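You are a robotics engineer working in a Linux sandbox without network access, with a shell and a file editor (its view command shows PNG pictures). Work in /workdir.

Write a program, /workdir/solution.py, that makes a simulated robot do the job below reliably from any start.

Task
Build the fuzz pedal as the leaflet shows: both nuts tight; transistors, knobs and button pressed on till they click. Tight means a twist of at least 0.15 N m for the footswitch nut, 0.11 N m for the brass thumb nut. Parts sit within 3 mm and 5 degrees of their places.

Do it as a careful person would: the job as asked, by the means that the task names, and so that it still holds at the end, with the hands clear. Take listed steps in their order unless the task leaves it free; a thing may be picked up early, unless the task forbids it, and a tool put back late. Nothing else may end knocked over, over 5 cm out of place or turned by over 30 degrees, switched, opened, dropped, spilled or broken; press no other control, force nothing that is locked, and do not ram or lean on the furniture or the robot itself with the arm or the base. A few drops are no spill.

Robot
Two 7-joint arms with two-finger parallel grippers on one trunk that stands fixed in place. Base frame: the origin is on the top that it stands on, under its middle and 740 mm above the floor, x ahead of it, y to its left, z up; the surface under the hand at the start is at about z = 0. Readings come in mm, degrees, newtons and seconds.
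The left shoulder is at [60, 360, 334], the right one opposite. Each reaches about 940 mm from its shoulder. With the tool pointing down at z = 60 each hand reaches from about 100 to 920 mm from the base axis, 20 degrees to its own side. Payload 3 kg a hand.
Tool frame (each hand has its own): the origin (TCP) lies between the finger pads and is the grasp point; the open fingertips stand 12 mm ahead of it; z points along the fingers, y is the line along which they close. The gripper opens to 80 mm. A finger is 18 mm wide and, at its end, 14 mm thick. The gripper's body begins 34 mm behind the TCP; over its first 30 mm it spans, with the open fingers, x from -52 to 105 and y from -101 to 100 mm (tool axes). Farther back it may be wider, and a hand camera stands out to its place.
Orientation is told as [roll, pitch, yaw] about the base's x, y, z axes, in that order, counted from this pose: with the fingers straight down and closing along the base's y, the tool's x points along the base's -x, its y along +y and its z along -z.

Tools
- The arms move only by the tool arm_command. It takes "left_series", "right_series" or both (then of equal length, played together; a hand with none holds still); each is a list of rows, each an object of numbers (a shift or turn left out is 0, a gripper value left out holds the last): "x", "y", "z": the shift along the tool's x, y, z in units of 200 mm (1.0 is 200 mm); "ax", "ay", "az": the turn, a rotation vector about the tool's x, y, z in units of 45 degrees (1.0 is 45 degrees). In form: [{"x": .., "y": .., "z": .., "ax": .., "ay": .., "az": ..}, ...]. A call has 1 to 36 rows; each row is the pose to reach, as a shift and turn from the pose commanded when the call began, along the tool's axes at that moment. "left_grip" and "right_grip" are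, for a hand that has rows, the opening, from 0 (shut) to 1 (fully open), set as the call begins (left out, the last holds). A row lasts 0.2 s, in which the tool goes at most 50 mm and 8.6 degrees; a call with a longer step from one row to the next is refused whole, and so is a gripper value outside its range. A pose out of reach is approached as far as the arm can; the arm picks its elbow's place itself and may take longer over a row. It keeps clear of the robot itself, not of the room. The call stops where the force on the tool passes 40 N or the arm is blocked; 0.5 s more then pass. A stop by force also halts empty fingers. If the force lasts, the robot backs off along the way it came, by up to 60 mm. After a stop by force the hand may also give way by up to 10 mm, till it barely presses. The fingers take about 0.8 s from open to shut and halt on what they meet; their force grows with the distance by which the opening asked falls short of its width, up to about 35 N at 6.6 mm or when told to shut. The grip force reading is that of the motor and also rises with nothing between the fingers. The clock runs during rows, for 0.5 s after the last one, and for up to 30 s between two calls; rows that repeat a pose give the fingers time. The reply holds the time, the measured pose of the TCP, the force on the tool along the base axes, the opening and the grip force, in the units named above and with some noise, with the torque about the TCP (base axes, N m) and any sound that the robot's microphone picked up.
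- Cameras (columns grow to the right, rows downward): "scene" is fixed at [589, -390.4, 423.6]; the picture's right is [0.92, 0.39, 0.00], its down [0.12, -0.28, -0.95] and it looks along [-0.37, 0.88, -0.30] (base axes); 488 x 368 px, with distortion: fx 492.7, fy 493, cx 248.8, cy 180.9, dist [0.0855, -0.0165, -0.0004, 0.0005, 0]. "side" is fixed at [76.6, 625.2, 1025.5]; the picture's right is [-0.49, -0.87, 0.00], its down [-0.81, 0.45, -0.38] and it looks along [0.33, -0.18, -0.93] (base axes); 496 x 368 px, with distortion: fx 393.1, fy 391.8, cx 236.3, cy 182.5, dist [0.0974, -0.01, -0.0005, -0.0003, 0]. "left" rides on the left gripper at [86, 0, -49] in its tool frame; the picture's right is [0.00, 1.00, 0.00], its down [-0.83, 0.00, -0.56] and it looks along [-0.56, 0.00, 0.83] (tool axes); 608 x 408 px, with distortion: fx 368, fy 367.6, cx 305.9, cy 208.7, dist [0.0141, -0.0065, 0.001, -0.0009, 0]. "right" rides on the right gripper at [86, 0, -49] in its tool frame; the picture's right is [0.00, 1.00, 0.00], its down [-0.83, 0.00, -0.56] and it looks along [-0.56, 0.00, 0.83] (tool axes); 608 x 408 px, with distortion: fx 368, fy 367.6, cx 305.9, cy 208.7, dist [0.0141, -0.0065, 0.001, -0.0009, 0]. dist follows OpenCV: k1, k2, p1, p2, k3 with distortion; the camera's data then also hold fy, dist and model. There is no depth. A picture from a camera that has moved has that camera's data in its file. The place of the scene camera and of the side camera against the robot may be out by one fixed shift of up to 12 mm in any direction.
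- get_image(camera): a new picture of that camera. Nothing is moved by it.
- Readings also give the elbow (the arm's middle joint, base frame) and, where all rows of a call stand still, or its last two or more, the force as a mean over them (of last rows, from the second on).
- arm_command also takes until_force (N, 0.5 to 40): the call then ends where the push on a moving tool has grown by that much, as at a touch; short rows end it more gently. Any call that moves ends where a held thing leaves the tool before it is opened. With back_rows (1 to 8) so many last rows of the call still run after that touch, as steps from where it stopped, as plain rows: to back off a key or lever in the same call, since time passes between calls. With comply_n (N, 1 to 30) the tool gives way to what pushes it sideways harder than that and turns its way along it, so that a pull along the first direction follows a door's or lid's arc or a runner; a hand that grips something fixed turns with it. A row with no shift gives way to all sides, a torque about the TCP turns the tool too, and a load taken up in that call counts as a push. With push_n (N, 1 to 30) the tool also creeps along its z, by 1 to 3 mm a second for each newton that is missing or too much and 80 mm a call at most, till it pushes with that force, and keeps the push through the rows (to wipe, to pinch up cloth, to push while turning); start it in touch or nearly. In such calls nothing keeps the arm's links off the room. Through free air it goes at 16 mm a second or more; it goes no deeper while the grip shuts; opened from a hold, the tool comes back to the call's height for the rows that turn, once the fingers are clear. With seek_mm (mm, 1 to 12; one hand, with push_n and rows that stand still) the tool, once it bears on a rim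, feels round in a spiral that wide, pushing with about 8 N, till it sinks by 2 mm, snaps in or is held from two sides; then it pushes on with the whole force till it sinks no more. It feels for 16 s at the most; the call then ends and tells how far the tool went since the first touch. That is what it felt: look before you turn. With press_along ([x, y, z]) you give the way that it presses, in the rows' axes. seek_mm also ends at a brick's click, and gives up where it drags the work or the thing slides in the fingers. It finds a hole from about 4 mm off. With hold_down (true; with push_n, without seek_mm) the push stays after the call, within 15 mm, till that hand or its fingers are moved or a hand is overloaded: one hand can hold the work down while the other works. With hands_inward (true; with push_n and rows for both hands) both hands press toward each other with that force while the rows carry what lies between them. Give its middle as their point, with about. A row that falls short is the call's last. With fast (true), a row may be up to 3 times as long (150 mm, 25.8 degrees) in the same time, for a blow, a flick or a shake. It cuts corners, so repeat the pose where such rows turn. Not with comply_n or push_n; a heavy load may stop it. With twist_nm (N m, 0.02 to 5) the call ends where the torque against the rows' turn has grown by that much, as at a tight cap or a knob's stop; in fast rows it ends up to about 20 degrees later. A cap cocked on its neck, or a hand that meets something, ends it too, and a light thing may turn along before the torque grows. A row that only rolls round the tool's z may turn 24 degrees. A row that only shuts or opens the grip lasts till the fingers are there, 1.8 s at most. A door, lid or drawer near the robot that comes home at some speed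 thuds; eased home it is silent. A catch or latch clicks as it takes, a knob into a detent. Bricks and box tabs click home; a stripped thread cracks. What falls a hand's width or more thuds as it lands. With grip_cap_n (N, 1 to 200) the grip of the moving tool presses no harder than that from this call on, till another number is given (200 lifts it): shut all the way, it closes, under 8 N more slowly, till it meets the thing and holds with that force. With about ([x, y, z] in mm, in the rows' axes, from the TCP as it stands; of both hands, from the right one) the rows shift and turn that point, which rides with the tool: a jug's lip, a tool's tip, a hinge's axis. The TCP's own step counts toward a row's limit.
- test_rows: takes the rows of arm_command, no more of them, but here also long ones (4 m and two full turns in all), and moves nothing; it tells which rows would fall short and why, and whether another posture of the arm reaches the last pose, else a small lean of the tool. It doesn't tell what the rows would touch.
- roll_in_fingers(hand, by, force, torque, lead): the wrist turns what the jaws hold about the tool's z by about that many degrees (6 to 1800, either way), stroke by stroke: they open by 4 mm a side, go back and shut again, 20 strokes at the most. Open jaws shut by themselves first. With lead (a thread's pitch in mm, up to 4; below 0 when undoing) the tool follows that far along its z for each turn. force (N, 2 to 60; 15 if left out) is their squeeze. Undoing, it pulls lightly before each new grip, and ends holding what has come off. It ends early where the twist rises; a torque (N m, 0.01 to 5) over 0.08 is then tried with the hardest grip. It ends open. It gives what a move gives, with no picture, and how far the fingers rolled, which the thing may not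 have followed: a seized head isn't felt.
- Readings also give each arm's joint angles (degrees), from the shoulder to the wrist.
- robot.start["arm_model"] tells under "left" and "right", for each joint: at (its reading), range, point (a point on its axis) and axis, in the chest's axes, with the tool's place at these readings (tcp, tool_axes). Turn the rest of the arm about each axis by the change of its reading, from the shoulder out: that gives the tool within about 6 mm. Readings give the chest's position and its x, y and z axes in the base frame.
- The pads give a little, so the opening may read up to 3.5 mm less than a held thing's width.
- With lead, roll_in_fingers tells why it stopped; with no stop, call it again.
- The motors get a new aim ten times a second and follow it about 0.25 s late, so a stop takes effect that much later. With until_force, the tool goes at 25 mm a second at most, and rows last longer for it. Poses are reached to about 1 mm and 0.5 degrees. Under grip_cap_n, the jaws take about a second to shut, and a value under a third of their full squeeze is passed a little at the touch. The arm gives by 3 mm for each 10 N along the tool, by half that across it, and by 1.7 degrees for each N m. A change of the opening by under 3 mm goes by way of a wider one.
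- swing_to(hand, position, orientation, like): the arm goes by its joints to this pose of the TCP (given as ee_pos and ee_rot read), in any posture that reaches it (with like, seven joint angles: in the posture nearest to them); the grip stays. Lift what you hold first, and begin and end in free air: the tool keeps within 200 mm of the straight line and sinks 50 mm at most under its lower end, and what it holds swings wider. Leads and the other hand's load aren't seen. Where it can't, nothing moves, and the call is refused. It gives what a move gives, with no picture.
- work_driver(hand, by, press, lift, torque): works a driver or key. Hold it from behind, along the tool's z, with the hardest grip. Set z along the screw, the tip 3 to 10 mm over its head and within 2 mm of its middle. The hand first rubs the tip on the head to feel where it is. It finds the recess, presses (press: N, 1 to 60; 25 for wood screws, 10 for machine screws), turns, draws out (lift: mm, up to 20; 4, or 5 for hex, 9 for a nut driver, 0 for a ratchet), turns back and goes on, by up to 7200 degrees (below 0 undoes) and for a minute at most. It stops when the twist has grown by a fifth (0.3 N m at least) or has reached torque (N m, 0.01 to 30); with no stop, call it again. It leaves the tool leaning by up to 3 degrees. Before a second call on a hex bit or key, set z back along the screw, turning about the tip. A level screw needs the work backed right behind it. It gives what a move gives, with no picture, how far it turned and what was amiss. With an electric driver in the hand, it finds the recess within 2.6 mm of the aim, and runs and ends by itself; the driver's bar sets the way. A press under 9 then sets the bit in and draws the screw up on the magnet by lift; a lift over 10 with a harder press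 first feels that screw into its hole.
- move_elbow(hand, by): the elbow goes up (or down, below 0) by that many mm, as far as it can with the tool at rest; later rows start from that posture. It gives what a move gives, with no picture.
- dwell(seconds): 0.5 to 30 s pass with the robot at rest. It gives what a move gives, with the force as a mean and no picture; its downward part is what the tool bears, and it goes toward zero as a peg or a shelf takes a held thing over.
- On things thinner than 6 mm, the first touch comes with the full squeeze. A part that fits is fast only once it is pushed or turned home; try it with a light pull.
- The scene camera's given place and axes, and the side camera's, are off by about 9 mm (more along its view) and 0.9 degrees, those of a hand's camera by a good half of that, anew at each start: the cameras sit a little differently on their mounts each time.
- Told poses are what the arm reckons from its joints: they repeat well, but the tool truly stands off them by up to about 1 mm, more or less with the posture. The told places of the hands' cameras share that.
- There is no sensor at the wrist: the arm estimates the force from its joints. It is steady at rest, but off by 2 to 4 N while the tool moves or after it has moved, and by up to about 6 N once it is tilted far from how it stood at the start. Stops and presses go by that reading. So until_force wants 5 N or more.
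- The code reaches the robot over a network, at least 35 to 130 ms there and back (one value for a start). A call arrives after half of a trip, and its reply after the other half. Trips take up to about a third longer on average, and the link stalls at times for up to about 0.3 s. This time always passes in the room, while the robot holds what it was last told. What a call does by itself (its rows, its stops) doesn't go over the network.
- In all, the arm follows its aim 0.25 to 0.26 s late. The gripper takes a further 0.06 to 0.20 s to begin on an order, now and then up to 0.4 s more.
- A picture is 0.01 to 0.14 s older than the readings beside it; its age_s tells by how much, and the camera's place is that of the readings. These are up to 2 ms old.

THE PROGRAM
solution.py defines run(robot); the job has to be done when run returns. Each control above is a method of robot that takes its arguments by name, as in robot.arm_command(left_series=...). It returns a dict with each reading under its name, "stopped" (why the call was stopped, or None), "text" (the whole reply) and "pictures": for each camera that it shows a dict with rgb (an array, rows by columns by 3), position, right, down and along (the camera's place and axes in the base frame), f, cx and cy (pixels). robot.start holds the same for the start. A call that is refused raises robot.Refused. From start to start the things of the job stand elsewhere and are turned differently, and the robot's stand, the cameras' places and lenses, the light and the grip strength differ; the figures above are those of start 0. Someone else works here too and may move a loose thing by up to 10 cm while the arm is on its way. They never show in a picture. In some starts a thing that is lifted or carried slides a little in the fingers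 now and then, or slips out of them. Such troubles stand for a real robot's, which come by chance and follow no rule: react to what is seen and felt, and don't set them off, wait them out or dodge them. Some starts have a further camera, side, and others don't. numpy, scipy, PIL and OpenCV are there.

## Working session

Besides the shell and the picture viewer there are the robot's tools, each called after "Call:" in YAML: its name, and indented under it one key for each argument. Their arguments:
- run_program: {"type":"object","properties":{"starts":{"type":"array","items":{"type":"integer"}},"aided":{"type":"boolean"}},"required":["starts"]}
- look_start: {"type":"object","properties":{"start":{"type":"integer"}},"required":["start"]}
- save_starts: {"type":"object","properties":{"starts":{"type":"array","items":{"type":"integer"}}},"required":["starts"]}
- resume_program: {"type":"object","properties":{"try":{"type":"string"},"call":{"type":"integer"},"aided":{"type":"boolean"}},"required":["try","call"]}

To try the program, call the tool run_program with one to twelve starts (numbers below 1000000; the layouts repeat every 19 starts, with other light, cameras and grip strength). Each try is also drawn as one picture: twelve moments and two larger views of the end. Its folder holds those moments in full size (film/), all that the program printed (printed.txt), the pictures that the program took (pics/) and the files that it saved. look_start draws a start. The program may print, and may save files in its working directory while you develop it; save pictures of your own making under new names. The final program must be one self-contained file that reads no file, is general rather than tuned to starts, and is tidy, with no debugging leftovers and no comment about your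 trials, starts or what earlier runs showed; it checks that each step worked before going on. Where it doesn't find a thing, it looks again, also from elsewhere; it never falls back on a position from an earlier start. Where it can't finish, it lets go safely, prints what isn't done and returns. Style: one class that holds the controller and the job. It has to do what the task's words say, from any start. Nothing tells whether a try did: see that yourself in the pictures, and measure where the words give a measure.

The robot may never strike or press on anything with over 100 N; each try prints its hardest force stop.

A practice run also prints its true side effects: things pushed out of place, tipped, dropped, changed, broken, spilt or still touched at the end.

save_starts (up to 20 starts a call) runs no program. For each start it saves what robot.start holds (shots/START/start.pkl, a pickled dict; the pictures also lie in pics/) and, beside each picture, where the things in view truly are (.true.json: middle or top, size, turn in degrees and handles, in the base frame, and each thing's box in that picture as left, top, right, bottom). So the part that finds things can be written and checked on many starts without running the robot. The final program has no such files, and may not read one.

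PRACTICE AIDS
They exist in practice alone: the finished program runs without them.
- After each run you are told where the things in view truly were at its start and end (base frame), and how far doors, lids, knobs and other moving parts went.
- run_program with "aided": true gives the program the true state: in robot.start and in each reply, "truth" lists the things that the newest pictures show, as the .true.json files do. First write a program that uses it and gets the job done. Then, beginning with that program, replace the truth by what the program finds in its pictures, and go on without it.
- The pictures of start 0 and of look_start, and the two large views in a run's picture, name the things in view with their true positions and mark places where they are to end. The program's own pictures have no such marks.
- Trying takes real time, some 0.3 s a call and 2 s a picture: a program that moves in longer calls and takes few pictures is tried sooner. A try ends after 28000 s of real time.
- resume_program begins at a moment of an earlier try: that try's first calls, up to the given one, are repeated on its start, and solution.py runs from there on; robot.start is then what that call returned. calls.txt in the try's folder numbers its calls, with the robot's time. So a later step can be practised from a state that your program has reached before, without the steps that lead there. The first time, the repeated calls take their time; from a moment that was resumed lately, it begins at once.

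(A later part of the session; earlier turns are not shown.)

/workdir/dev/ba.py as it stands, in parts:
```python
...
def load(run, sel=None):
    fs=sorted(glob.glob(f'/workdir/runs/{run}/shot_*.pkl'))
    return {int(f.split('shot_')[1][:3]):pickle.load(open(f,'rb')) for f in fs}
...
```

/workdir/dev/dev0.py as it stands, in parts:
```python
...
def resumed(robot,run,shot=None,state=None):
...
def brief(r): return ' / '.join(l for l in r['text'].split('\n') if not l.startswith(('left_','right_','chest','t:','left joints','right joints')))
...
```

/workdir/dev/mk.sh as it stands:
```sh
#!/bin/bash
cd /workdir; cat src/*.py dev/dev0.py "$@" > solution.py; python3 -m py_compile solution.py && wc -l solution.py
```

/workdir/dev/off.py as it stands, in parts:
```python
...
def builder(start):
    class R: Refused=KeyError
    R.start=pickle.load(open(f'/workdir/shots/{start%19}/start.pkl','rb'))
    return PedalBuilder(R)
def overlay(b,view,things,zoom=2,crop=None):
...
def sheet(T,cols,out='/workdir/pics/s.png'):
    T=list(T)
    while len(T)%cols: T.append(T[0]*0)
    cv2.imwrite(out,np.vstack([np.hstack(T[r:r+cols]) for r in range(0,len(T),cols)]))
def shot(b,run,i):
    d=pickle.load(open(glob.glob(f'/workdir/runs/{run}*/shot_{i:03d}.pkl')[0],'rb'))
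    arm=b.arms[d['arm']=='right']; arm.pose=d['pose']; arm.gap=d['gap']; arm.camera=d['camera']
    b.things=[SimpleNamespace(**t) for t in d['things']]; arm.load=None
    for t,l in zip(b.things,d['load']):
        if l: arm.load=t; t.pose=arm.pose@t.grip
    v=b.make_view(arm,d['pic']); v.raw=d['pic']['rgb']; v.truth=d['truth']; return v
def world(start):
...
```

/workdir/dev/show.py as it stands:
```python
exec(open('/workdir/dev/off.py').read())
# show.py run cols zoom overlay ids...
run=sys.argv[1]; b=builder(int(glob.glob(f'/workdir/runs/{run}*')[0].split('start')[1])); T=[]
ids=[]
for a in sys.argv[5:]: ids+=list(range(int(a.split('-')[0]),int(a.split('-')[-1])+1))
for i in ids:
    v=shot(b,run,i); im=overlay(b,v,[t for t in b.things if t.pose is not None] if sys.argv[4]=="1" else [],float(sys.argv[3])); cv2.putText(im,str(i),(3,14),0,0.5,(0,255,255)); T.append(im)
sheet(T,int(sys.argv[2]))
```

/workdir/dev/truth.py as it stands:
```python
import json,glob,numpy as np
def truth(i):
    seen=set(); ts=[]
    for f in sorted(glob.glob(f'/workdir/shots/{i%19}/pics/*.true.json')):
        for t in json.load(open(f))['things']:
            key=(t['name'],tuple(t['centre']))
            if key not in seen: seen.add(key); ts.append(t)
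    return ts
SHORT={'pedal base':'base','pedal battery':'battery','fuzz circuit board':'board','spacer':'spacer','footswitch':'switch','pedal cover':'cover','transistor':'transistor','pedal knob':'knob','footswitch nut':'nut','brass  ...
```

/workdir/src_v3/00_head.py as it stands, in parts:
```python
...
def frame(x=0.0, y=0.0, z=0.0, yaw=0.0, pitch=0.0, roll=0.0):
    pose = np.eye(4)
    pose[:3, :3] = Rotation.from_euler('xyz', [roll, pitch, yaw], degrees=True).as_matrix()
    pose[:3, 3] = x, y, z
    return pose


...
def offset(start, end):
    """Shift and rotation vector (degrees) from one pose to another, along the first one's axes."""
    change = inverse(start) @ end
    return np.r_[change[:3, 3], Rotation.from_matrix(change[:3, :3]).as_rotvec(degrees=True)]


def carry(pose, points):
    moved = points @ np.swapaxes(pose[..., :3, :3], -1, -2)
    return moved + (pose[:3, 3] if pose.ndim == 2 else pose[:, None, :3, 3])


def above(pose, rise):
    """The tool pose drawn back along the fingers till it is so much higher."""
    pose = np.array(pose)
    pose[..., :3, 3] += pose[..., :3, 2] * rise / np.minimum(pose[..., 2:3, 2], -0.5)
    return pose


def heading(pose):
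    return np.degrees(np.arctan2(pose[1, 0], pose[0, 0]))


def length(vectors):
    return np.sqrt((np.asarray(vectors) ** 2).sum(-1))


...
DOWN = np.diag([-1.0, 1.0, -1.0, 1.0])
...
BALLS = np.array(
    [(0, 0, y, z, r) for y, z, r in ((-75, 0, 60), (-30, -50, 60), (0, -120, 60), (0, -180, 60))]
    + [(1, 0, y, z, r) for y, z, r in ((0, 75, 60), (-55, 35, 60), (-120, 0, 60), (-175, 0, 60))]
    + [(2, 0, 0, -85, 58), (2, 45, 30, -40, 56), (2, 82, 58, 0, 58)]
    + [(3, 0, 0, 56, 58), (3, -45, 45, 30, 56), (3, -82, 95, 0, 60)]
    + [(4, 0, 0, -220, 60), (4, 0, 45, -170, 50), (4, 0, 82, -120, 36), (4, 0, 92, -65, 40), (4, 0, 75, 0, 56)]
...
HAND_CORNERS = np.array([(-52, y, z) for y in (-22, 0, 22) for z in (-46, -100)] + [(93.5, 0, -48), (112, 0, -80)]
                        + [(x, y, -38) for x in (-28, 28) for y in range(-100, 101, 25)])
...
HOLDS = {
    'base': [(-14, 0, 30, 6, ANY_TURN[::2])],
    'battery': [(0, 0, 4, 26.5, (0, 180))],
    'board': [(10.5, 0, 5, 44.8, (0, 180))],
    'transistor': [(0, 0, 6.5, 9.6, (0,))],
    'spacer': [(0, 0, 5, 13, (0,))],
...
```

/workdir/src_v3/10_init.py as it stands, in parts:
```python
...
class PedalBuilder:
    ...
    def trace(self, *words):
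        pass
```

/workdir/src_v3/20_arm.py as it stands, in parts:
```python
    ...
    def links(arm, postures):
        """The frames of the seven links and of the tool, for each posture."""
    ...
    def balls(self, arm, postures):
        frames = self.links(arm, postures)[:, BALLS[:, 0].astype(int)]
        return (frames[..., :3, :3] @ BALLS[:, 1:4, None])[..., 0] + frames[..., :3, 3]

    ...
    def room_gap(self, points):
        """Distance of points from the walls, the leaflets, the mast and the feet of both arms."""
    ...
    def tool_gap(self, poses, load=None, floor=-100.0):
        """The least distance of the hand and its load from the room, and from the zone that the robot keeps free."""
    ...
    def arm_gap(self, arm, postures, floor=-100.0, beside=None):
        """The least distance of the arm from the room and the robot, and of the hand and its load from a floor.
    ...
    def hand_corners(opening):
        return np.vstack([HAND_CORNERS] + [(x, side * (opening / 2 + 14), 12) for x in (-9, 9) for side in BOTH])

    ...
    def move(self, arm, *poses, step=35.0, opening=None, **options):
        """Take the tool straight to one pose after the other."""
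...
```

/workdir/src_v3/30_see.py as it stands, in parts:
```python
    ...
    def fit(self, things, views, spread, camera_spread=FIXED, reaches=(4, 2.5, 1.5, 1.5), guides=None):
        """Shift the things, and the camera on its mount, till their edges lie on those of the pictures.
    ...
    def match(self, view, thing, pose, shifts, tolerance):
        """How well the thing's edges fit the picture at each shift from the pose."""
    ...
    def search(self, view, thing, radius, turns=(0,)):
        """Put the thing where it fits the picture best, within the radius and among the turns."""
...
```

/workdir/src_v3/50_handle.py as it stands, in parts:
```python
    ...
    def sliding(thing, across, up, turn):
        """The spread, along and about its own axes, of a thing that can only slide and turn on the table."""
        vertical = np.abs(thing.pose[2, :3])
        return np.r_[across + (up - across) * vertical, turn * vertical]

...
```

View /workdir/pics/s.png

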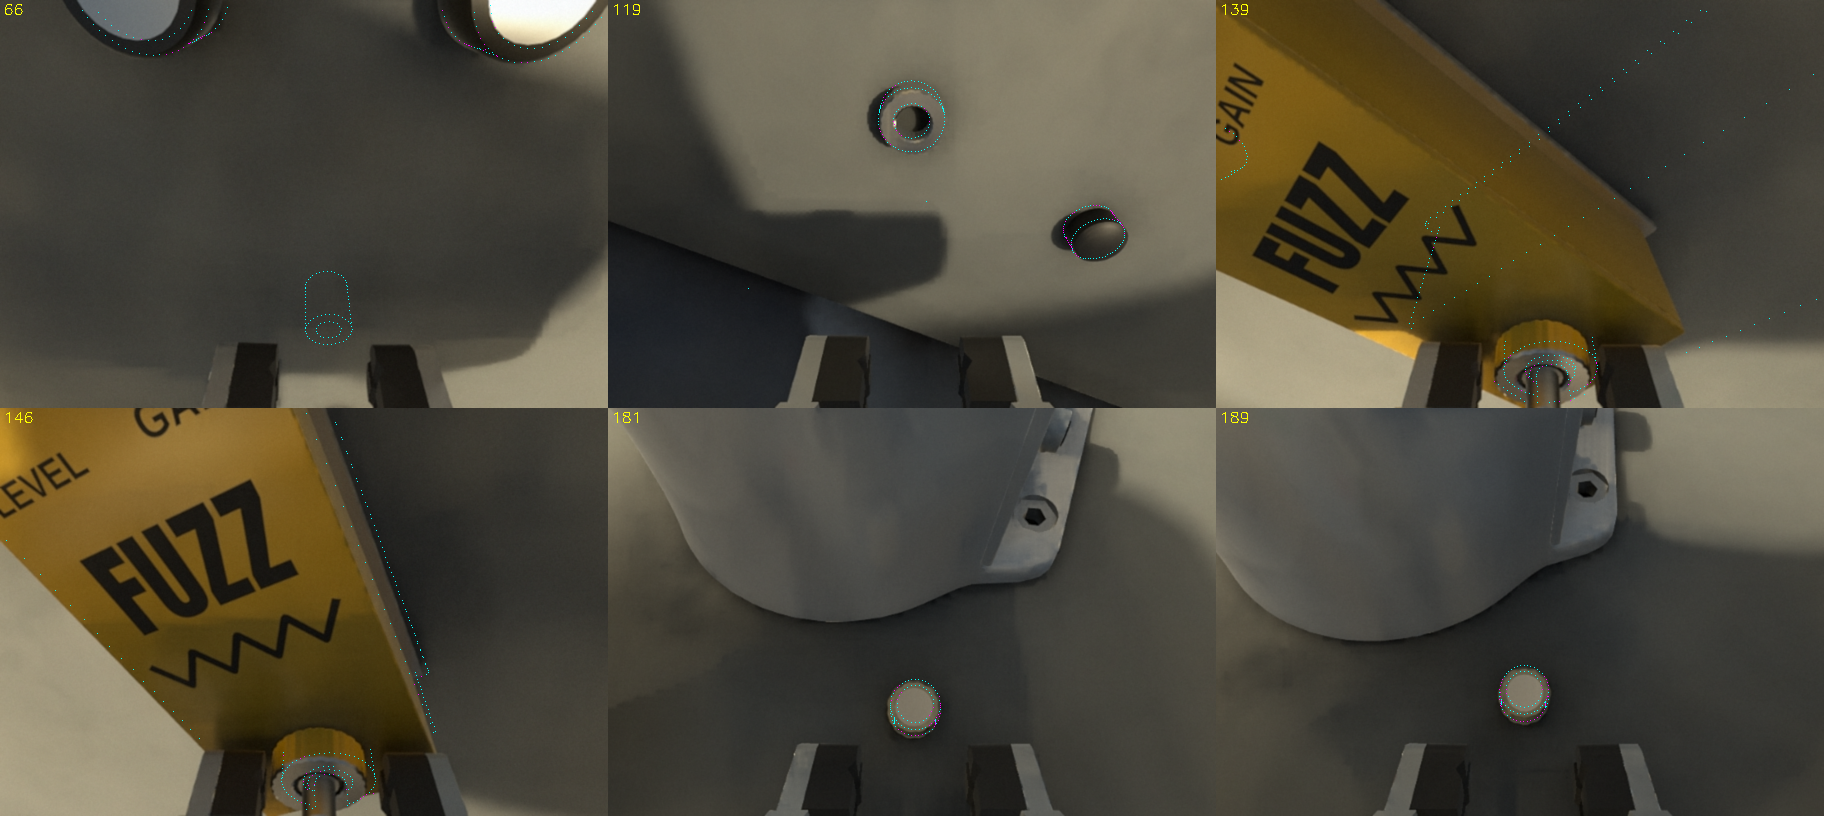

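```bash
cd /workdir; awk '/STEP footswitch nut/{f=1} f' runs/052_start116/trace.txt | sed -n '14,62p' | cut -c1-140 | tr -s ' '; cat > dev/e30.py <<'E'
def run(robot):
    b=resumed(robot,'052_start116',shot=181); arm=b.arms[0]
    print('start',brief(robot.start), arm.pose[:3,3], arm.gap, np.degrees(arm.q).round(), arm.force)
    thing=min((t for t in b.things if t.kind=='knob'),key=lambda t:length(t.pose[:3,3]-arm.pose[:3,3]))
    print(thing.pose[:3,3], offset(thing.pose,arm.pose))
    goal=arm.pose.copy(); goal[:3,3]+=goal[:3,2]*(18.71-goal[2,3])/goal[2,2]
    print(b.tool_gap(goal[None]))
    for k in range(2):
        r=b.move(arm,goal,until_force=10); print(brief(r),offset(goal,arm.pose),arm.force)
E
bash dev/mk.sh dev/e30.py
```

```text
[726s #461 p127] SETBACK the footswitch nut is not where it was
[734s #467 p130] survey 3 ['l', 'l', 'l'] [ 0 1 18 62]
[734s #467 p130] found footswitch nut 0.58 [444.03 525.64 0. ] 0.01 True
[734s #467 p130] pick footswitch nut left 4.79 [ 0. 0. 14.5 0. 180. 0. ]
[740s #469 p131] locate footswitch nut 0.51 136 [ 0.39 0.92 -0.04 -0. -0. 0. ]
[741s #471 p132] locate footswitch nut 0.48 271 [-0.13 -0.32 0.27 0. -0. 0. ]
[744s #473 p132] gripped [ 0.37 0.04 0.33 -0.2 -0. 0.02] 22.40 [ 1. -0.1 0.3]
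[744s #474 p132] true in hand [ 0.7 0.4 -0.6] tilt 0 yaw 162
[744s #474 p133] in hand 0.52 95 [ 0. 0.06 0.29 0. -0. 0. ]
[760s #481 p133] pick footswitch nut right 5.35 [ 0. 0. 14.5 0. 180. 0. ]
[769s #486 p134] locate footswitch nut 0.81 135 [ 0.25 -1.25 0.13 -0. -0. 0. ]
[770s #488 p135] locate footswitch nut 0.59 271 [-0.08 -0.05 0.38 0. -0. 0. ]
[773s #490 p135] gripped [-0.15 0.17 0.02 0.1 -0.1 0.21] 22.00 [-1.7 1. -0.1]
[773s #491 p135] true in hand [-0.3 0.3 -0.3] tilt 0 yaw -47
[773s #491 p136] in hand 0.57 97 [ 0. -0.89 0.15 0. 0. 0. ]
[776s #494 p136] true in hand [0.3 0.5 0.7] tilt 0 yaw -47
[776s #494 p137] locate cover 0.97 209 [ 0.82 -0.16 -0.3 0. 0. 0.18]
[776s #494 p137] grip footswitch nut 0.55 0.60 0.26 [ 0.07 -0.03 0.1 0. -0.71 -0. ]
[778s #496 p137] true in hand [-0.3 1.2 0.4] tilt 0 yaw -47
[778s #496 p138] locate cover 0.72 351 [ 0.04 0.05 -0.35 0. 0. 0. ]
[778s #496 p138] grip footswitch nut 0.60 0.60 0.19 [ 0.05 -0.03 0.09 0. -0.44 -0. ]
[781s #499 p138] over [ -0.93 0.31 -23.22 0. 0.1 0.18]
[782s #500 p138] down 9 [-1.17 -0.08 -4.32 0. 0.1 0.18] [-0.8 0.6 0.6]
[786s #504 p138] down 9 [ 1.06 -0.32 -0.62 0. 0.1 0.18] [-0.8 1.3 1. ]
[792s #506 p138] stroke 250 250.50 False 3.22 22.00
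[806s #515 p138] play 4.80 [ 9.12 -4.68]
[809s #516 p138] stroke 270 270.48 False -1.10 23.10
[818s #519 p138] stroke 270 270.78 False -1.30 23.10
[826s #522 p138] stroke 270 270.98 False -0.70 22.80
[835s #525 p138] stroke 270 270.58 False -0.80 22.80
[843s #528 p138] stroke 270 270.78 False -1.00 22.80
[851s #531 p138] stroke 122 123.08 False -0.80 22.80
[863s #540 p138] play 0.90 [ 6.4 -3.5]
[863s #541 p139] locate cover 0.09 100 [-0.84 0.11 0.01 0. 0. 0.52]
[863s #541 p139] SETBACK the cover is not where it was
[877s #552 p143] survey 4 ['r', 'r', 'r', 'r'] [ 0 0 8 46 37]
[877s #552 p143] found cover 0.57 [233.72 237.91 6. ] 104.04 True
[886s #556 p144] locate cover 0.88 196 [ 0.04 -2.25 0.21 0. -0. 0.57]
[888s #558 p145] locate cover 0.78 319 [-0.03 0. 0.17 0. -0. 0.02]
[889s #559 p145] over [ -0.21 0.28 -22.73 0. 0. -0.08]
[900s #567 p145] play 0.80 [ 4.33 -5.47]
[900s #568 p146] locate cover 0.32 58 [-0.37 -0.33 0.02 0. 0. -0.2 ]
[900s #568 p146] SETBACK the cover is not where it was
[908s #576 p149] survey 3 ['r', 'r', 'r'] [ 0 7 32 53]
[908s #576 p149] found cover 0.52 [235.54 237.89 6. ] 104.32 True
[914s #578 p150] locate cover 0.74 228 [ 0.61 -0.22 -0.01 0. -0. 0.31]
[916s #580 p151] locate cover 0.68 384 [-0.02 -0.27 0.22 0. 0. 0.19]
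[917s #581 p151] over [ -0.12 -0.09 -23.18 0. 0.1 -0.09]
[929s #589 p151] play 1.00 [ 4.38 -5.62]
1962 solution.py
```

Call:
resume_program:
  try: "052_start116"
  call: 714
  aided: true

```text
start 116: the program ran to its end; ended at 1119 s after 2 calls; force stops 0; side effects: none; picture: runs/054_start116/film.png
truly, at the start (base frame, mm): pedal base middle [313.0, 183.0, 29.0], turned -86.0 degrees; pedal battery middle [437.0, 264.0, 9.0], turned 89.0 degrees; fuzz circuit board middle [319.0, 404.0, 18.0], turned -67.0 degrees; spacer middle [266.0, 48.0, 9.0], turned -40.0 degrees; spacer middle [477.0, 160.0, 9.0], turned -134.0 degrees; footswitch middle [331.0, 304.0, 25.0], turned 2.0 degrees; pedal cover middle [459.0, 393.0, 22.0], turned 177.0 degrees; transistor middle [209.0, 416.0, 8.0], turned 64.0 degrees; pedal knob middle [135.0, 436.0, 8.0], turned -178.0 degrees; transistor middle [496.0, 196.0, 8.0], turned 79.0 degrees; pedal knob middle [183.0, 267.0, 8.0], turned -23.0 degrees; footswitch nut middle [444.0, 526.0, 5.0], turned 117.0 degrees; brass thumb nut middle [303.0, 545.0, 6.0], turned 101.0 degrees; footswitch button middle [349.0, 531.0, 6.0], turned 172.0 degrees; switch tip middle [436.0, -35.0, 9.0], turned -90.0 degrees; control knob middle [366.0, -35.0, 8.0], turned -90.0 degrees
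truly, at the end (base frame, mm): pedal base middle [313.0, 182.0, 29.0], turned -87.0 degrees; pedal battery middle [344.0, 184.0, 15.0], turned -87.0 degrees; fuzz circuit board middle [341.0, 183.0, 44.0], turned -87.0 degrees; spacer middle [299.0, 181.0, 37.0], turned 44.0 degrees; spacer middle [383.0, 186.0, 37.0], turned -133.0 degrees; footswitch middle [251.0, 179.0, 43.0], turned 0.0 degrees; pedal cover middle [313.0, 182.0, 28.0], turned -88.0 degrees; transistor middle [324.0, 169.0, 36.0], turned -115.0 degrees; pedal knob middle [135.0, 436.0, 8.0], turned -178.0 degrees; transistor middle [322.0, 196.0, 36.0], turned -32.0 degrees; pedal knob middle [183.0, 267.0, 8.0], turned -23.0 degrees; brass thumb nut middle [383.0, 186.0, 54.0], turned -54.0 degrees; footswitch button middle [349.0, 531.0, 6.0], turned 172.0 degrees
start taken [155.9 449.1  34.5] 26.6 [ -57.   64.   61. -158.  -57.   96.    6.] [-0.7 -0.3 -0.7]
[134.45 436.24  -0.  ] [  25.      0.41   34.5    -0.17 -125.     -0.17]
[-43.75]
left hand out of reach, approached as far as the arm can: row 1 (row 1: the arm would meet the robot's body; short by 6.0 mm and 0.0 degrees) [-0.16 -0.02 -6.31  0.18  0.   -0.06] [ 0.4  1.1 -0.2]
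left hand out of reach, approached as far as the arm can: row 1 (row 1: the arm would meet the robot's body; short by 6.0 mm and 0.0 degrees) [-0.57 -0.65 -5.16  0.18  0.   -0.06] [0.1 0.5 0. ]
```

```bash
cd /workdir; cat > dev/e30.py <<'E'
import re
def run(robot):
    b=resumed(robot,'052_start116',shot=181); arm=b.arms[0]; b.wall=660
    thing=min((t for t in b.things if t.kind=='knob'),key=lambda t:length(t.pose[:3,3]-arm.pose[:3,3]))
    y0=heading(arm.pose@frame(pitch=-55)@DOWN); print(y0)
    for dy in (-45,-30,-15,0,15,30,45):
      out=[]
      for lean,ahead in ((50,5),(55,3),(55,7),(58,3),(58,6),(61,3)):
        tool=frame(ahead)@DOWN@frame(pitch=lean); h=max(3-carry(tool,np.array([(9,0,12),(-9,0,12)]))[:,2].min(),2.5-carry(tool,HAND_CORNERS)[:,2].min())
        goal=frame(*thing.pose[:2,3],h,y0+dy)@tool
        rows=[dict(zip(('x','y','z','ax','ay','az'),(offset(arm.aim,p)/np.repeat([200,45],3)).tolist())) for p in (above(goal,30),goal)]
        r=robot.test_rows(left_series=rows); t=r['text']
        m=re.findall(r'row (\d): ([^;]*); short by ([\d.]+)',t)
        out.append(f"{b.tool_gap(goal[None])[0]:.0f}:"+(','.join(f'{a}{w[-4:]}{d}' for a,w,d in m) or 'ok'))
        if dy==0 and lean==55 and ahead==3: print(t[:300])
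      print(dy,out)
E
bash dev/mk.sh dev/e30.py; python - <<'E'
exec(open('/workdir/dev/off.py').read())
for s in range(19):
    b=world(s); d=sorted((round(length(t.pose[:2,3]-b.arms[0].shoulder[:2])),t.kind) for t in b.things if t.kind in HOLDS)[:3]; print(s,b.arms[0].shoulder.round(),d)
E
```

```text
1969 solution.py
0 [ 60. 360. 334.] [(160, 'footswitch'), (205, 'button'), (210, 'board')]
1 [ 60. 360. 334.] [(164, 'knob'), (174, 'knob'), (231, 'button')]
2 [ 60. 360. 334.] [(107, 'knob'), (154, 'knob'), (159, 'transistor')]
3 [ 60. 360. 334.] [(145, 'button'), (175, 'knob'), (212, 'knob')]
4 [ 60. 360. 334.] [(150, 'spacer'), (194, 'thumb nut'), (201, 'footswitch nut')]
5 [ 60. 360. 334.] [(144, 'footswitch nut'), (210, 'cover'), (223, 'board')]
6 [ 60. 360. 334.] [(146, 'footswitch nut'), (217, 'button'), (259, 'cover')]
7 [ 60. 360. 334.] [(124, 'knob'), (135, 'footswitch nut'), (194, 'transistor')]
8 [ 60. 360. 334.] [(128, 'knob'), (184, 'footswitch nut'), (200, 'thumb nut')]
9 [ 60. 360. 334.] [(157, 'footswitch nut'), (188, 'knob'), (224, 'spacer')]
10 [ 60. 360. 334.] [(175, 'footswitch nut'), (231, 'base'), (352, 'button')]
11 [ 60. 360. 334.] [(123, 'spacer'), (150, 'button'), (207, 'knob')]
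12 [ 60. 360. 334.] [(109, 'button'), (213, 'footswitch'), (246, 'thumb nut')]
13 [ 60. 360. 334.] [(142, 'battery'), (235, 'footswitch nut'), (240, 'cover')]
14 [ 60. 360. 334.] [(159, 'knob'), (169, 'spacer'), (204, 'transistor')]
15 [ 60. 360. 334.] [(158, 'board'), (182, 'knob'), (230, 'spacer')]
16 [ 60. 360. 334.] [(221, 'button'), (239, 'base'), (287, 'spacer')]
17 [ 60. 360. 334.] [(112, 'footswitch nut'), (117, 'transistor'), (153, 'battery')]
18 [ 60. 360. 334.] [(121, 'board'), (159, 'transistor'), (211, 'spacer')]
```

Call:
resume_program:
  try: "052_start116"
  call: 714
  aided: true

```text
start 116: the program ran to its end; ended at 1121 s after 42 calls; force stops 0; side effects: none; picture: runs/055_start116/film.png
truly, at the start (base frame, mm): pedal base middle [313.0, 183.0, 29.0], turned -86.0 degrees; pedal battery middle [437.0, 264.0, 9.0], turned 89.0 degrees; fuzz circuit board middle [319.0, 404.0, 18.0], turned -67.0 degrees; spacer middle [266.0, 48.0, 9.0], turned -40.0 degrees; spacer middle [477.0, 160.0, 9.0], turned -134.0 degrees; footswitch middle [331.0, 304.0, 25.0], turned 2.0 degrees; pedal cover middle [459.0, 393.0, 22.0], turned 177.0 degrees; transistor middle [209.0, 416.0, 8.0], turned 64.0 degrees; pedal knob middle [135.0, 436.0, 8.0], turned -178.0 degrees; transistor middle [496.0, 196.0, 8.0], turned 79.0 degrees; pedal knob middle [183.0, 267.0, 8.0], turned -23.0 degrees; footswitch nut middle [444.0, 526.0, 5.0], turned 117.0 degrees; brass thumb nut middle [303.0, 545.0, 6.0], turned 101.0 degrees; footswitch button middle [349.0, 531.0, 6.0], turned 172.0 degrees; switch tip middle [436.0, -35.0, 9.0], turned -90.0 degrees; control knob middle [366.0, -35.0, 8.0], turned -90.0 degrees
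truly, at the end (base frame, mm): pedal base middle [313.0, 182.0, 29.0], turned -87.0 degrees; fuzz circuit board middle [341.0, 183.0, 44.0], turned -87.0 degrees; footswitch middle [251.0, 179.0, 43.0], turned 0.0 degrees; pedal cover middle [313.0, 182.0, 28.0], turned -88.0 degrees; pedal knob middle [135.0, 436.0, 8.0], turned -178.0 degrees; pedal knob middle [183.0, 267.0, 8.0], turned -23.0 degrees; footswitch nut middle [251.0, 179.0, 53.0], turned 49.0 degrees; brass thumb nut middle [383.0, 186.0, 54.0], turned -54.0 degrees
29.818084809253115
-45 ['-29:2body41.0', '-28:2body40.0', '-25:2body36.0', '-27:2body39.0', '-24:2body35.0', '-26:2body38.0']
-30 ['-7:2body20.0', '-7:2body27.0', '-3:2body5.0', '-5:2body26.0', '-2:2body22.0', '-4:2body25.0']
-15 ['-4:2body18.0', '4:2body8.0', '7:ok', '10:ok', '12:ok', '16:2body16.0']
left hand would fall short: row 2 (row 2: the arm would meet the robot's body; short by 4.0 mm and 0.0 degrees; no clear posture reaches the last pose from here; it does with the tool turned by [-7.0, -4.0, 12.0] degrees about the base axes)
0 ['-3:2body15.0', '6:2body4.0', '10:ok', '13:ok', '15:ok', '19:ok']
15 ['-1:2body10.0', '8:ok', '12:ok', '15:ok', '18:ok', '22:ok']
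30 ['-1:2body12.0', '8:ok', '12:ok', '14:ok', '17:ok', '21:ok']
45 ['-3:2body16.0', '5:2body5.0', '9:ok', '12:ok', '14:ok', '18:ok']
```

```bash
cd /workdir; awk '/STEP knob/{f=1} f' runs/052_start116/trace.txt | sed -n '1,8p' | cut -c1-140 | tr -s ' '; grep -h "pick button" -A4 runs/048_start107/trace.txt | cut -c1-140 | tr -s ' ' | head; cat runs/052_start116/printed.txt | tail -5 | cut -c1-400; grep -h "^\[.*SETBACK the cover is not" -B1 runs/05[0-2]*/trace.txt | grep locate | cut -c1-120 | tr -s ' '; python dev/show.py 052_start114 2 1.2 1 122 123 183 184
```

```text
[1104s #706 p179] ==== STEP knob
[1104s #706 p179] pick knob left 25.86 [ 3. 0. 18.71 -0. -125. -0. ]
[1116s #710 p179] swing ended elsewhere left [ -60. 66. 79. -142. -44. 76. -1.] [ -59. 62. 78. -143. -42. 79. -3.]
[1117s #711 p179] swing ended elsewhere left [ -57. 67. 74. -141. -47. 78. -1.] [ -56. 62. 73. -142. -45. 81. -4.]
[1117s #712 p180] locate knob 0.68 121 [-0.19 0.02 -0. -0. -0. -0.02]
[1119s #714 p181] locate knob 0.62 237 [ 0.8 -0.5 0.17 -0. -0. -0.41]
[1121s #715 p181] SETBACK the fingers met something on the way to the knob
[1123s #717 p181] pick knob left 25.10 [ 3. 0. 18.71 -0. -125. -0. ]
Not done: knob, knob, button (the knob is out of reach).
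setbacks 15 real 1358
[810s #531 p133] locate cover 0.14 111 [-0.61 -1.05 0.01 0. 0. -0.42]
[825s #496 p122] locate cover 0.21 58 [-0.09 -0.31 0.01 0. -0. 0.19]
[863s #541 p139] locate cover 0.09 100 [-0.84 0.11 0.01 0. 0. 0.52]
[900s #568 p146] locate cover 0.32 58 [-0.37 -0.33 0.02 0. 0. -0.2 ]
```

View /workdir/pics/s.png

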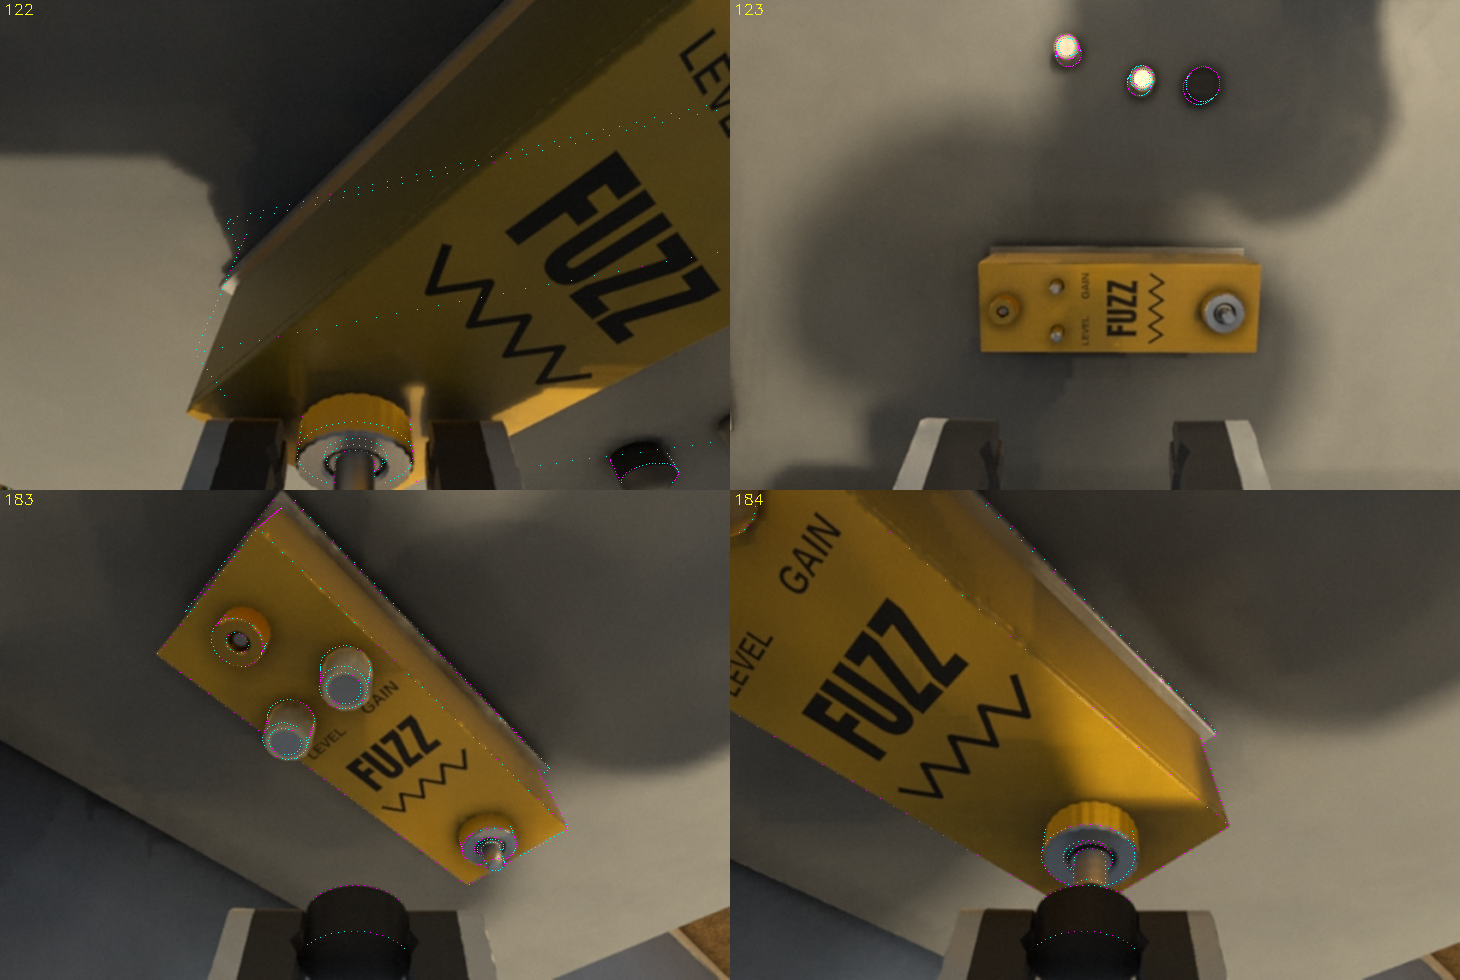

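```bash
cd /workdir; python - <<'E'
exec(open('/workdir/dev/off.py').read())
b=builder(114); v=shot(b,'052_start114',122); S=pickle.load(open(sorted(glob.glob('runs/052_start114/state_*.pkl'))[0],'rb')); b.wall,b.leaflet=S['wall'],S['leaflet']
arm=b.arms[0]; print(v.tool[:3,3],b.wall,b.leaflet[:3,3])
q1=np.radians([-20,22,72,-156,-60,143,-141]); q2=np.radians([-11,-1,41,-134,-33,120,-99])
Q=np.linspace(q1+(q1-q2),q2,9); T=b.links(arm,Q)[:,7]; print(T[:,:3,3],b.arm_gap(arm,Q,54),[carry(t,b.hand_corners(36))[:,2].min().round() for t in T])
bl=b.balls(arm,q1[None])[0]; g=b.room_gap(bl)-BALLS[:,4]; print(g.argmin(),g.min(),bl[g.argmin()], (bl[:,2]-BALLS[:,4])[4:].min())
E
sed -n 495,501p runs/052_start114/calls.txt
python - <<'E'
import glob,re,collections
R=collections.defaultdict(list)
for f in sorted(glob.glob('/workdir/runs/0[45]*/trace.txt')):
    k=None;n=0
    for l in open(f):
        if 'STEP' in l: k=l.split('STEP')[1].strip()
        if ' over ' in l: R[k].append(0)
        if re.search(r' down (7|9) ',l) and R[k]: R[k][-1]+=1
for k,v in R.items(): print(k,''.join('%x'%x for x in v if x))
E
```

```text
[142.4 679.2  64.4] 846.0 [513. 568.   0.]
[[-79.84 638.03 185.47]
 [-10.72 668.75 142.36]
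 [ 69.64 681.59 105.7 ]
 [156.49 677.79  82.45]
 [244.22 660.29  77.31]
 [327.12 632.94  92.28]
 [400.12 599.76 126.8 ]
 [459.36 564.32 178.35]
 [502.46 529.34 243.26]] [-47.1  -29.97  -4.38  26.45  21.16  35.83  70.02  72.84  61.94] [np.float64(164.0), np.float64(121.0), np.float64(88.0), np.float64(70.0), np.float64(59.0), np.float64(70.0), np.float64(104.0), np.float64(158.0), np.float64(228.0)]
3 -45.89999999999998 [ 60.  360.2 154.1] 65.15835946891946
495 824.7 s arm_command
496 824.9 s get_image
497 826.2 s arm_command
498 827.1 s arm_command
499 828.7 s swing_to
500 831.2 s swing_to
501 832.2 s swing_to
battery 311431123134
board b11111118111
transistor 111111111111111111111
spacer 11111111111111111111
footswitch 111111111
cover 111111111
thumb nut 11111
footswitch nut 11121
knob 111111121211
button 151131
```

```bash
cd /workdir; cat src/30_see.py
```

```text
    # ---------------------------------------------------------------- seeing

    def look(self, arm):
        picture = self.robot.get_image(camera=arm.name)['pictures'][arm.name]
        return self.make_view(arm, picture)

    @staticmethod
    def make_view(arm, picture):
        rgb = cv2.GaussianBlur(np.asarray(picture['rgb'], np.float32), (0, 0), 0.6)
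        fingers = [box(0, side * (arm.gap / 2 + 8), 20, 17, -40, 13) for side in BOTH]
        screens = [(fingers, np.eye(4))] + ([(SHAPES[arm.load.kind], arm.load.grip)] if arm.load else [])
        return SimpleNamespace(
            arm=arm, tool=arm.pose, rgb=rgb, screens=screens, load=arm.load, lines=None, tints=None,
            focal=np.array([picture['f'], picture.get('fy', picture['f'])]),
            centre=np.array([picture['cx'], picture['cy']]), bend=picture.get('dist', np.zeros(5)))

    @staticmethod
    def project(view, points, into=None):
        local = carry(inverse(view.tool @ view.arm.camera) if into is None else into, points)
        depth = np.maximum(local[..., 2], 1)
        x, y = local[..., 0] / depth, local[..., 1] / depth
        square = np.minimum(x * x + y * y, 2)
        k1, k2, p1, p2 = view.bend[:4]
        scale = 1 + square * (k1 + k2 * square) + 2 * (p2 * x + p1 * y)
        return np.stack([(x * scale + p2 * square) * view.focal[0] + view.centre[0],
                         (y * scale + p1 * square) * view.focal[1] + view.centre[1]], -1)

    @staticmethod
    def framed(view, pixels, border=5):
        height, width = np.array(view.rgb.shape[:2]) - 1
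        return (np.abs(pixels[..., 0] - width / 2) < width / 2 - border) & (np.abs(pixels[..., 1] - height / 2) < height / 2 - border)

    @staticmethod
    def sample(view, pixels, image=None):
        grid = pixels.reshape(len(pixels), -1, 2).astype(np.float32)
        values = cv2.remap(view.rgb if image is None else image, grid, None, cv2.INTER_LINEAR)
        return values.reshape(*pixels.shape[:-1], -1)

    @staticmethod
    def stroke(start, end, step):
        """Points along a straight edge, each with its direction."""
        span = np.subtract(end, start)
        size = length(span)
        count = int(np.ceil(size / step / (1 + size / 80)))
        return np.r_[start, span / max(size, 1e-6)] + np.r_[span, 0, 0, 0] * ((np.arange(count) + 0.5) / max(count, 1))[:, None]

    def edges(self, solids, step):
        """Points on the edges of the solids, each with its direction."""
        key, found = (*solids, step), []
        if key not in self.known_edges:
            for form, x, y, a, b, low, high in solids:
                if form == 'box':
                    ring = [(x - a, y - b), (x + a, y - b), (x + a, y + b), (x - a, y + b)]
                    for corner, before in zip(ring, ring[-1:] + ring):
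                        found.append(self.stroke((*corner, low), (*corner, high), step))
                        found += [self.stroke((*corner, z), (*before, z), step) for z in {low, high}]
                else:
                    turn = np.linspace(0, 2 * np.pi, max(12, int(2 * np.pi * a / step)), endpoint=False)
                    c, s = np.cos(turn), np.sin(turn)
                    found += [np.c_[x + r * c, y + r * s, z + 0 * c, -s, c, 0 * c] for z, r in {(low, a), (high, b)}]
            self.known_edges[key] = np.vstack(found)
        return self.known_edges[key]

    def flanks(self, solids, eye, step):
        """Points on the sides of the cylinders as they are seen from the eye, each with its direction."""
        found = [np.zeros((0, 6))]
        for _, x, y, a, b, low, high in (each for each in solids if each[0] == 'cylinder'):
            toward = np.arctan2(eye[1] - y, eye[0] - x)
            aside = np.arccos(a / max(a, np.hypot(eye[0] - x, eye[1] - y)))
            for angle in (toward - aside, toward + aside):
                c, s = np.cos(angle), np.sin(angle)
                found.append(self.stroke((x + a * c, y + a * s, low), (x + b * c, y + b * s, high), step))
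        return np.vstack(found)

    @staticmethod
    def hidden(points, eye, solids, grow=-0.1):
        """Which points have one of the solids between them and the eye."""
        rays = eye - points
        rays[np.abs(rays) < 1e-9] = 1e-9
        covered = np.zeros(len(points), bool)
        for form, x, y, a, b, low, high in solids:
            if low == high:
                continue
            if form == 'cylinder':
                a = b = min(a, b)
            one = (np.array([x - a - grow, y - b - grow, low - 0.01]) - points) / rays
            two = (np.array([x + a + grow, y + b + grow, high + grow]) - points) / rays
            enter, leave = np.minimum(one, two), np.maximum(one, two)
            if form == 'cylinder':
                off = points[:, :2] - (x, y)
                square, mixed = (rays[:, :2] ** 2).sum(1), (off * rays[:, :2]).sum(1)
                root = np.sqrt(np.maximum(mixed ** 2 - square * ((off ** 2).sum(1) - (a + grow) ** 2), 0))
                enter[:, :2], leave[:, :2] = ((-mixed - root) / square)[:, None], ((root - mixed) / square)[:, None]
            covered |= np.maximum(enter.max(1), 0) < np.minimum(leave.min(1), 1)
        return covered

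    @staticmethod
    def round_off(points, directions, eye, radius=2.0):
        """The battery's edge points moved onto the outline of its rounded edges, and which ones lie on it."""
        half = np.abs(points).max(0) / (1, 1, 2)
        points = points - (0, 0, half[2])
        core = points.clip(radius - half, half - radius)
        normals = np.cross(directions, eye - core - (0, 0, half[2]))
        normals *= np.sign((normals * (points - core)).sum(1, keepdims=True)) / length(normals)[:, None]
        seen = (normals * (points - core) >= 0).all(1) & ((points == core).sum(1) == 1)
        return core + radius * normals + (0, 0, half[2]), seen

    def in_sight(self, view, points, thing=None):
        """Which points are in the picture and not behind the fingers, their load or a known thing."""
        eye = (view.tool @ view.arm.camera)[:3, 3]
        seen = self.framed(view, self.project(view, points))
        screens = [(solids, view.tool @ pose) for solids, pose in view.screens[:1 if thing and thing is view.load else 2]]
        screens += [(SHAPES[other.kind], other.pose) for other in self.known(thing)
                    if len(points) and length(other.pose[:3, 3] - points).min() < 160]
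        for solids, pose in screens:
            into = inverse(pose)
            seen &= ~self.hidden(carry(into, points), carry(into, eye), solids, 0.3)
        return seen

    def outline(self, view, thing, pose=None, step=1.2):
        """The thing's edge points that show in the picture: in its own frame, as pixels, and their normals."""
        pose = thing.pose if pose is None else pose
        eye = (inverse(pose) @ view.tool @ view.arm.camera)[:3, 3]
        points, directions = np.hsplit(np.vstack([self.edges(SHAPES[thing.kind], step), self.flanks(SHAPES[thing.kind], eye, step)]), 2)
        if thing.kind == 'battery':
            points, seen = self.round_off(points, directions, eye)
        else:
            seen = ~self.hidden(points, eye, SHAPES[thing.kind])
        seen &= self.in_sight(view, carry(pose, points), thing)
        pixels = self.project(view, carry(pose, points[seen]))
        along = self.project(view, carry(pose, points[seen] + 0.05 * directions[seen])) - pixels
        return points[seen], pixels, along[:, ::-1] * (-1, 1) / (length(along)[:, None] + 1e-9)

    def nearest_edges(self, view, pixels, normals, reach):
        """How far along its normal each pixel is from an edge in the picture, and how clear that edge is."""
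        steps = np.arange(-reach - 1, reach + 1.01, 0.5)
        colours = self.sample(view, pixels[:, None] + steps[:, None] * normals[:, None])
        slope = length(colours[:, 2:] - colours[:, :-2])
        contrast = slope / (colours[:, 1:-1].mean(2) + 25)
        peaks = (slope[:, 1:-1] >= slope[:, :-2]) & (slope[:, 1:-1] > slope[:, 2:])
        merit = peaks * np.minimum(contrast[:, 1:-1], 0.3) * np.exp(-1.5 * (steps[2:-2] / reach) ** 2)
        rows, best = np.arange(len(pixels)), merit.argmax(1) + 1
        before, peak, after = slope[rows, best - 1], slope[rows, best], slope[rows, best + 1]
        misses = steps[best + 1] + 0.25 * (before - after) / np.minimum(before - 2 * peak + after, -1e-6)
        return misses, np.clip((contrast[rows, best] - 0.03) / 0.1, 0, 1) * peaks.any(1)

    def fit(self, things, views, spread, camera_spread=FIXED, reaches=(4, 2.5, 1.5, 1.5), guides=None):
        """Shift the things, and the camera on its mount, till their edges lie on those of the pictures.

        The spreads say how far each may be off along and about its axes. Gives the share of edge
        points that were found, and their number.
        """
        arm = views[0].arm
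        stiffness = 2 / (np.r_[np.tile(spread, len(things)), camera_spread] + 1e-4) ** 2
        total = np.zeros(len(stiffness))
        for reach in reaches:
            blocks = []
            for number, thing in enumerate(things):
                for view, guide in zip(views, guides or views):
                    points, pixels, normals = self.outline(view, thing)
                    if len(points) < 4:
                        continue
                    into = inverse(view.tool @ arm.camera) @ thing.pose
                    local = carry(into, points)
                    pull = np.c_[normals, -(normals * local[:, :2]).sum(1) / local[:, 2]] * view.focal[0] / local[:, 2:]
                    rates = np.zeros((len(points), len(total)))
                    own = pull @ into[:3, :3]
                    rates[:, 6 * number:6 * number + 6] = np.c_[own, np.radians(np.cross(points, own))]
                    rates[:, -6:] = -np.c_[pull, np.radians(np.cross(local, pull))]
                    misses, clear = self.nearest_edges(view, pixels, normals, reach)
                    if guides:
                        misses, clear = ((self.project(view, points, guide) - pixels) * normals).sum(1), clear * 0 + 1
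                    blocks.append((rates, misses, clear))
            if not blocks:
                return 0.0, 0
            rates, misses, clear = map(np.concatenate, zip(*blocks))
            change = np.zeros(len(total))
            for _ in range(8):
                weighted = rates.T * (clear / (1 + ((misses - rates @ change) / (reach / 3.5)) ** 2) ** 2)
                change = np.linalg.solve(weighted @ rates + np.diag(stiffness), weighted @ misses - stiffness * total)
            total += change
            for thing, own in zip(things, change.reshape(-1, 6)):
                thing.pose = thing.pose @ nudge(own)
            arm.camera = arm.camera @ nudge(change[-6:])
        return np.mean(np.minimum(2 * clear, 1) * (np.abs(misses - rates @ change) < 0.9)), len(misses)

    @staticmethod
    def line_maps(view):
        """For two tolerances and eight directions, how clearly (0 to 255) an edge with that normal is near each pixel."""
        if view.lines is None:
            level = cv2.blur(view.rgb.mean(2), (3, 3)) + 25
            across, down = (cv2.Sobel(view.rgb, -1, *order, scale=1 / 8) / level[..., None] for order in ((1, 0), (0, 1)))
            maps = []
            for angle in np.arange(8) * np.pi / 8:
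                c, s = float(np.cos(angle)), float(np.sin(angle))
                normal, along = (np.sqrt(cv2.transform(slope * slope, np.ones((1, 3))))
                                 for slope in (across * c + down * s, down * c - across * s))
                merit = np.clip((normal - 1.3 * along - 0.015) * 2550, 0, 255).astype(np.uint8)
                maps.append([cv2.GaussianBlur(cv2.dilate(merit, np.ones((size, size))), (0, 0), 0.5 * size) for size in (3, 6)])
            view.lines = np.swapaxes(maps, 0, 1)
        return view.lines

    def match(self, view, thing, pose, shifts, tolerance):
        """How well the thing's edges fit the picture at each shift from the pose."""
        points, _, normals = self.outline(view, thing, pose, 2.5)
        if len(points) < 8:
            return np.zeros(len(shifts))
        keep = slice(None, None, len(points) // 120 + 1)
        pixels = self.project(view, carry(pose, points[keep]) + shifts[:, None])
        turn = np.round(np.arctan2(normals[keep, 1], normals[keep, 0]) * 8 / np.pi).astype(int) % 8
        inside = self.framed(view, pixels, 1)
        columns, rows = np.moveaxis(np.round(pixels).astype(int) * inside[..., None], -1, 0)
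        return (self.line_maps(view)[tolerance][turn, rows, columns] * inside).mean(1) / 255

    def search(self, view, thing, radius, turns=(0,)):
        """Put the thing where it fits the picture best, within the radius and among the turns."""
        pixel = length((view.tool @ view.arm.camera - thing.pose)[:3, 3]) / view.focal[0]
        tolerance = int(radius > 25 * pixel)
        steps = np.arange(0, radius, (2 * tolerance + 1.5) * pixel)
        steps = np.r_[-steps[:0:-1], steps]
        shifts = np.stack(np.meshgrid(steps, steps, 0), -1).reshape(-1, 3)
        shifts = shifts[length(shifts) <= radius]
        poses = [frame(*thing.pose[:3, 3], turn) @ frame(*-thing.pose[:3, 3]) @ thing.pose for turn in turns]
        scores = np.array([self.match(view, thing, pose, shifts, tolerance) for pose in poses])
        turn, shift = np.unravel_index(scores.argmax(), scores.shape)
        thing.pose = frame(*shifts[shift]) @ poses[turn]
        return scores.max()
```

```bash
cd /workdir; cat > dev/t30.py <<'E'
exec(open('/workdir/dev/off.py').read())
b=builder(116); T=[]
for i in (119,123,127,131,132):
    v=shot(b,'052_start116',i); t=[t for t in b.things if t.kind=='footswitch nut'][0]; true=[u for u in v.truth if u['name']=='footswitch nut'][0]['centre']
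    k=t.pose; print(i,k[:2,3],true, b.fit([t],[v],b.sliding(t,3,.5,3),reaches=(5,3,2,1.5,1.5)),t.pose[:3,3],end=' ')
    T.append(overlay(b,v,[t],4,(400,400))); print(b.match(v,t,t.pose,np.zeros((1,3)),0),end=' ')
    t.pose=k; print(round(b.search(v,t,12),2),t.pose[:2,3])
    T.append(overlay(b,v,[t],4,(400,400)))
sheet(T[::2]+T[1::2],5)
E
python dev/t30.py; grep -h " locate " runs/0[45]*/trace.txt | sed 's/.*locate //; s/footswitch nut/fnut/; s/thumb nut/tnut/' | awk '{k=$1; s=$2; n[k]++; if(s<0.45)a[k]++; else if(s<0.52)b[k]++} END{for(k in n)print k,n[k],a[k]+0,b[k]+0}'
```

```text
119 [443.84 525.32] [444.0, 526.0, 5.0] (np.float32(0.50912833), 133) [443.14 525.77   0.04] [0.59] 0.69 [446.51 527.99]
123 [443.57 525.49] [444.0, 526.0, 5.0] (np.float32(0.45740244), 133) [443.12 525.55   0.04] [0.64] 0.71 [446.23 528.15]
127 [443.78 525.46] [444.0, 526.0, 5.0] (np.float32(0.5802258), 134) [443.37 525.6    0.07] [0.62] 0.7 [446.46 528.13]
131 [444.03 525.64] [444.0, 526.0, 5.0] (np.float32(0.57461053), 136) [443.91 525.78   0.06] [0.63] 0.73 [444.03 527.12]
132 [443.66 526.56] [444.0, 526.0, 5.0] (np.float32(0.5836237), 135) [444.17 526.6    0.06] [0.67] 0.74 [444.71 526.56]
battery 52 0 0
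spacer 70 1 1
transistor 74 1 0
board 123 1 0
base 148 2 0
fnut 47 3 3
tnut 46 0 0
knob 64 3 5
footswitch 40 0 0
button 20 0 0
cover 963 8 5
```

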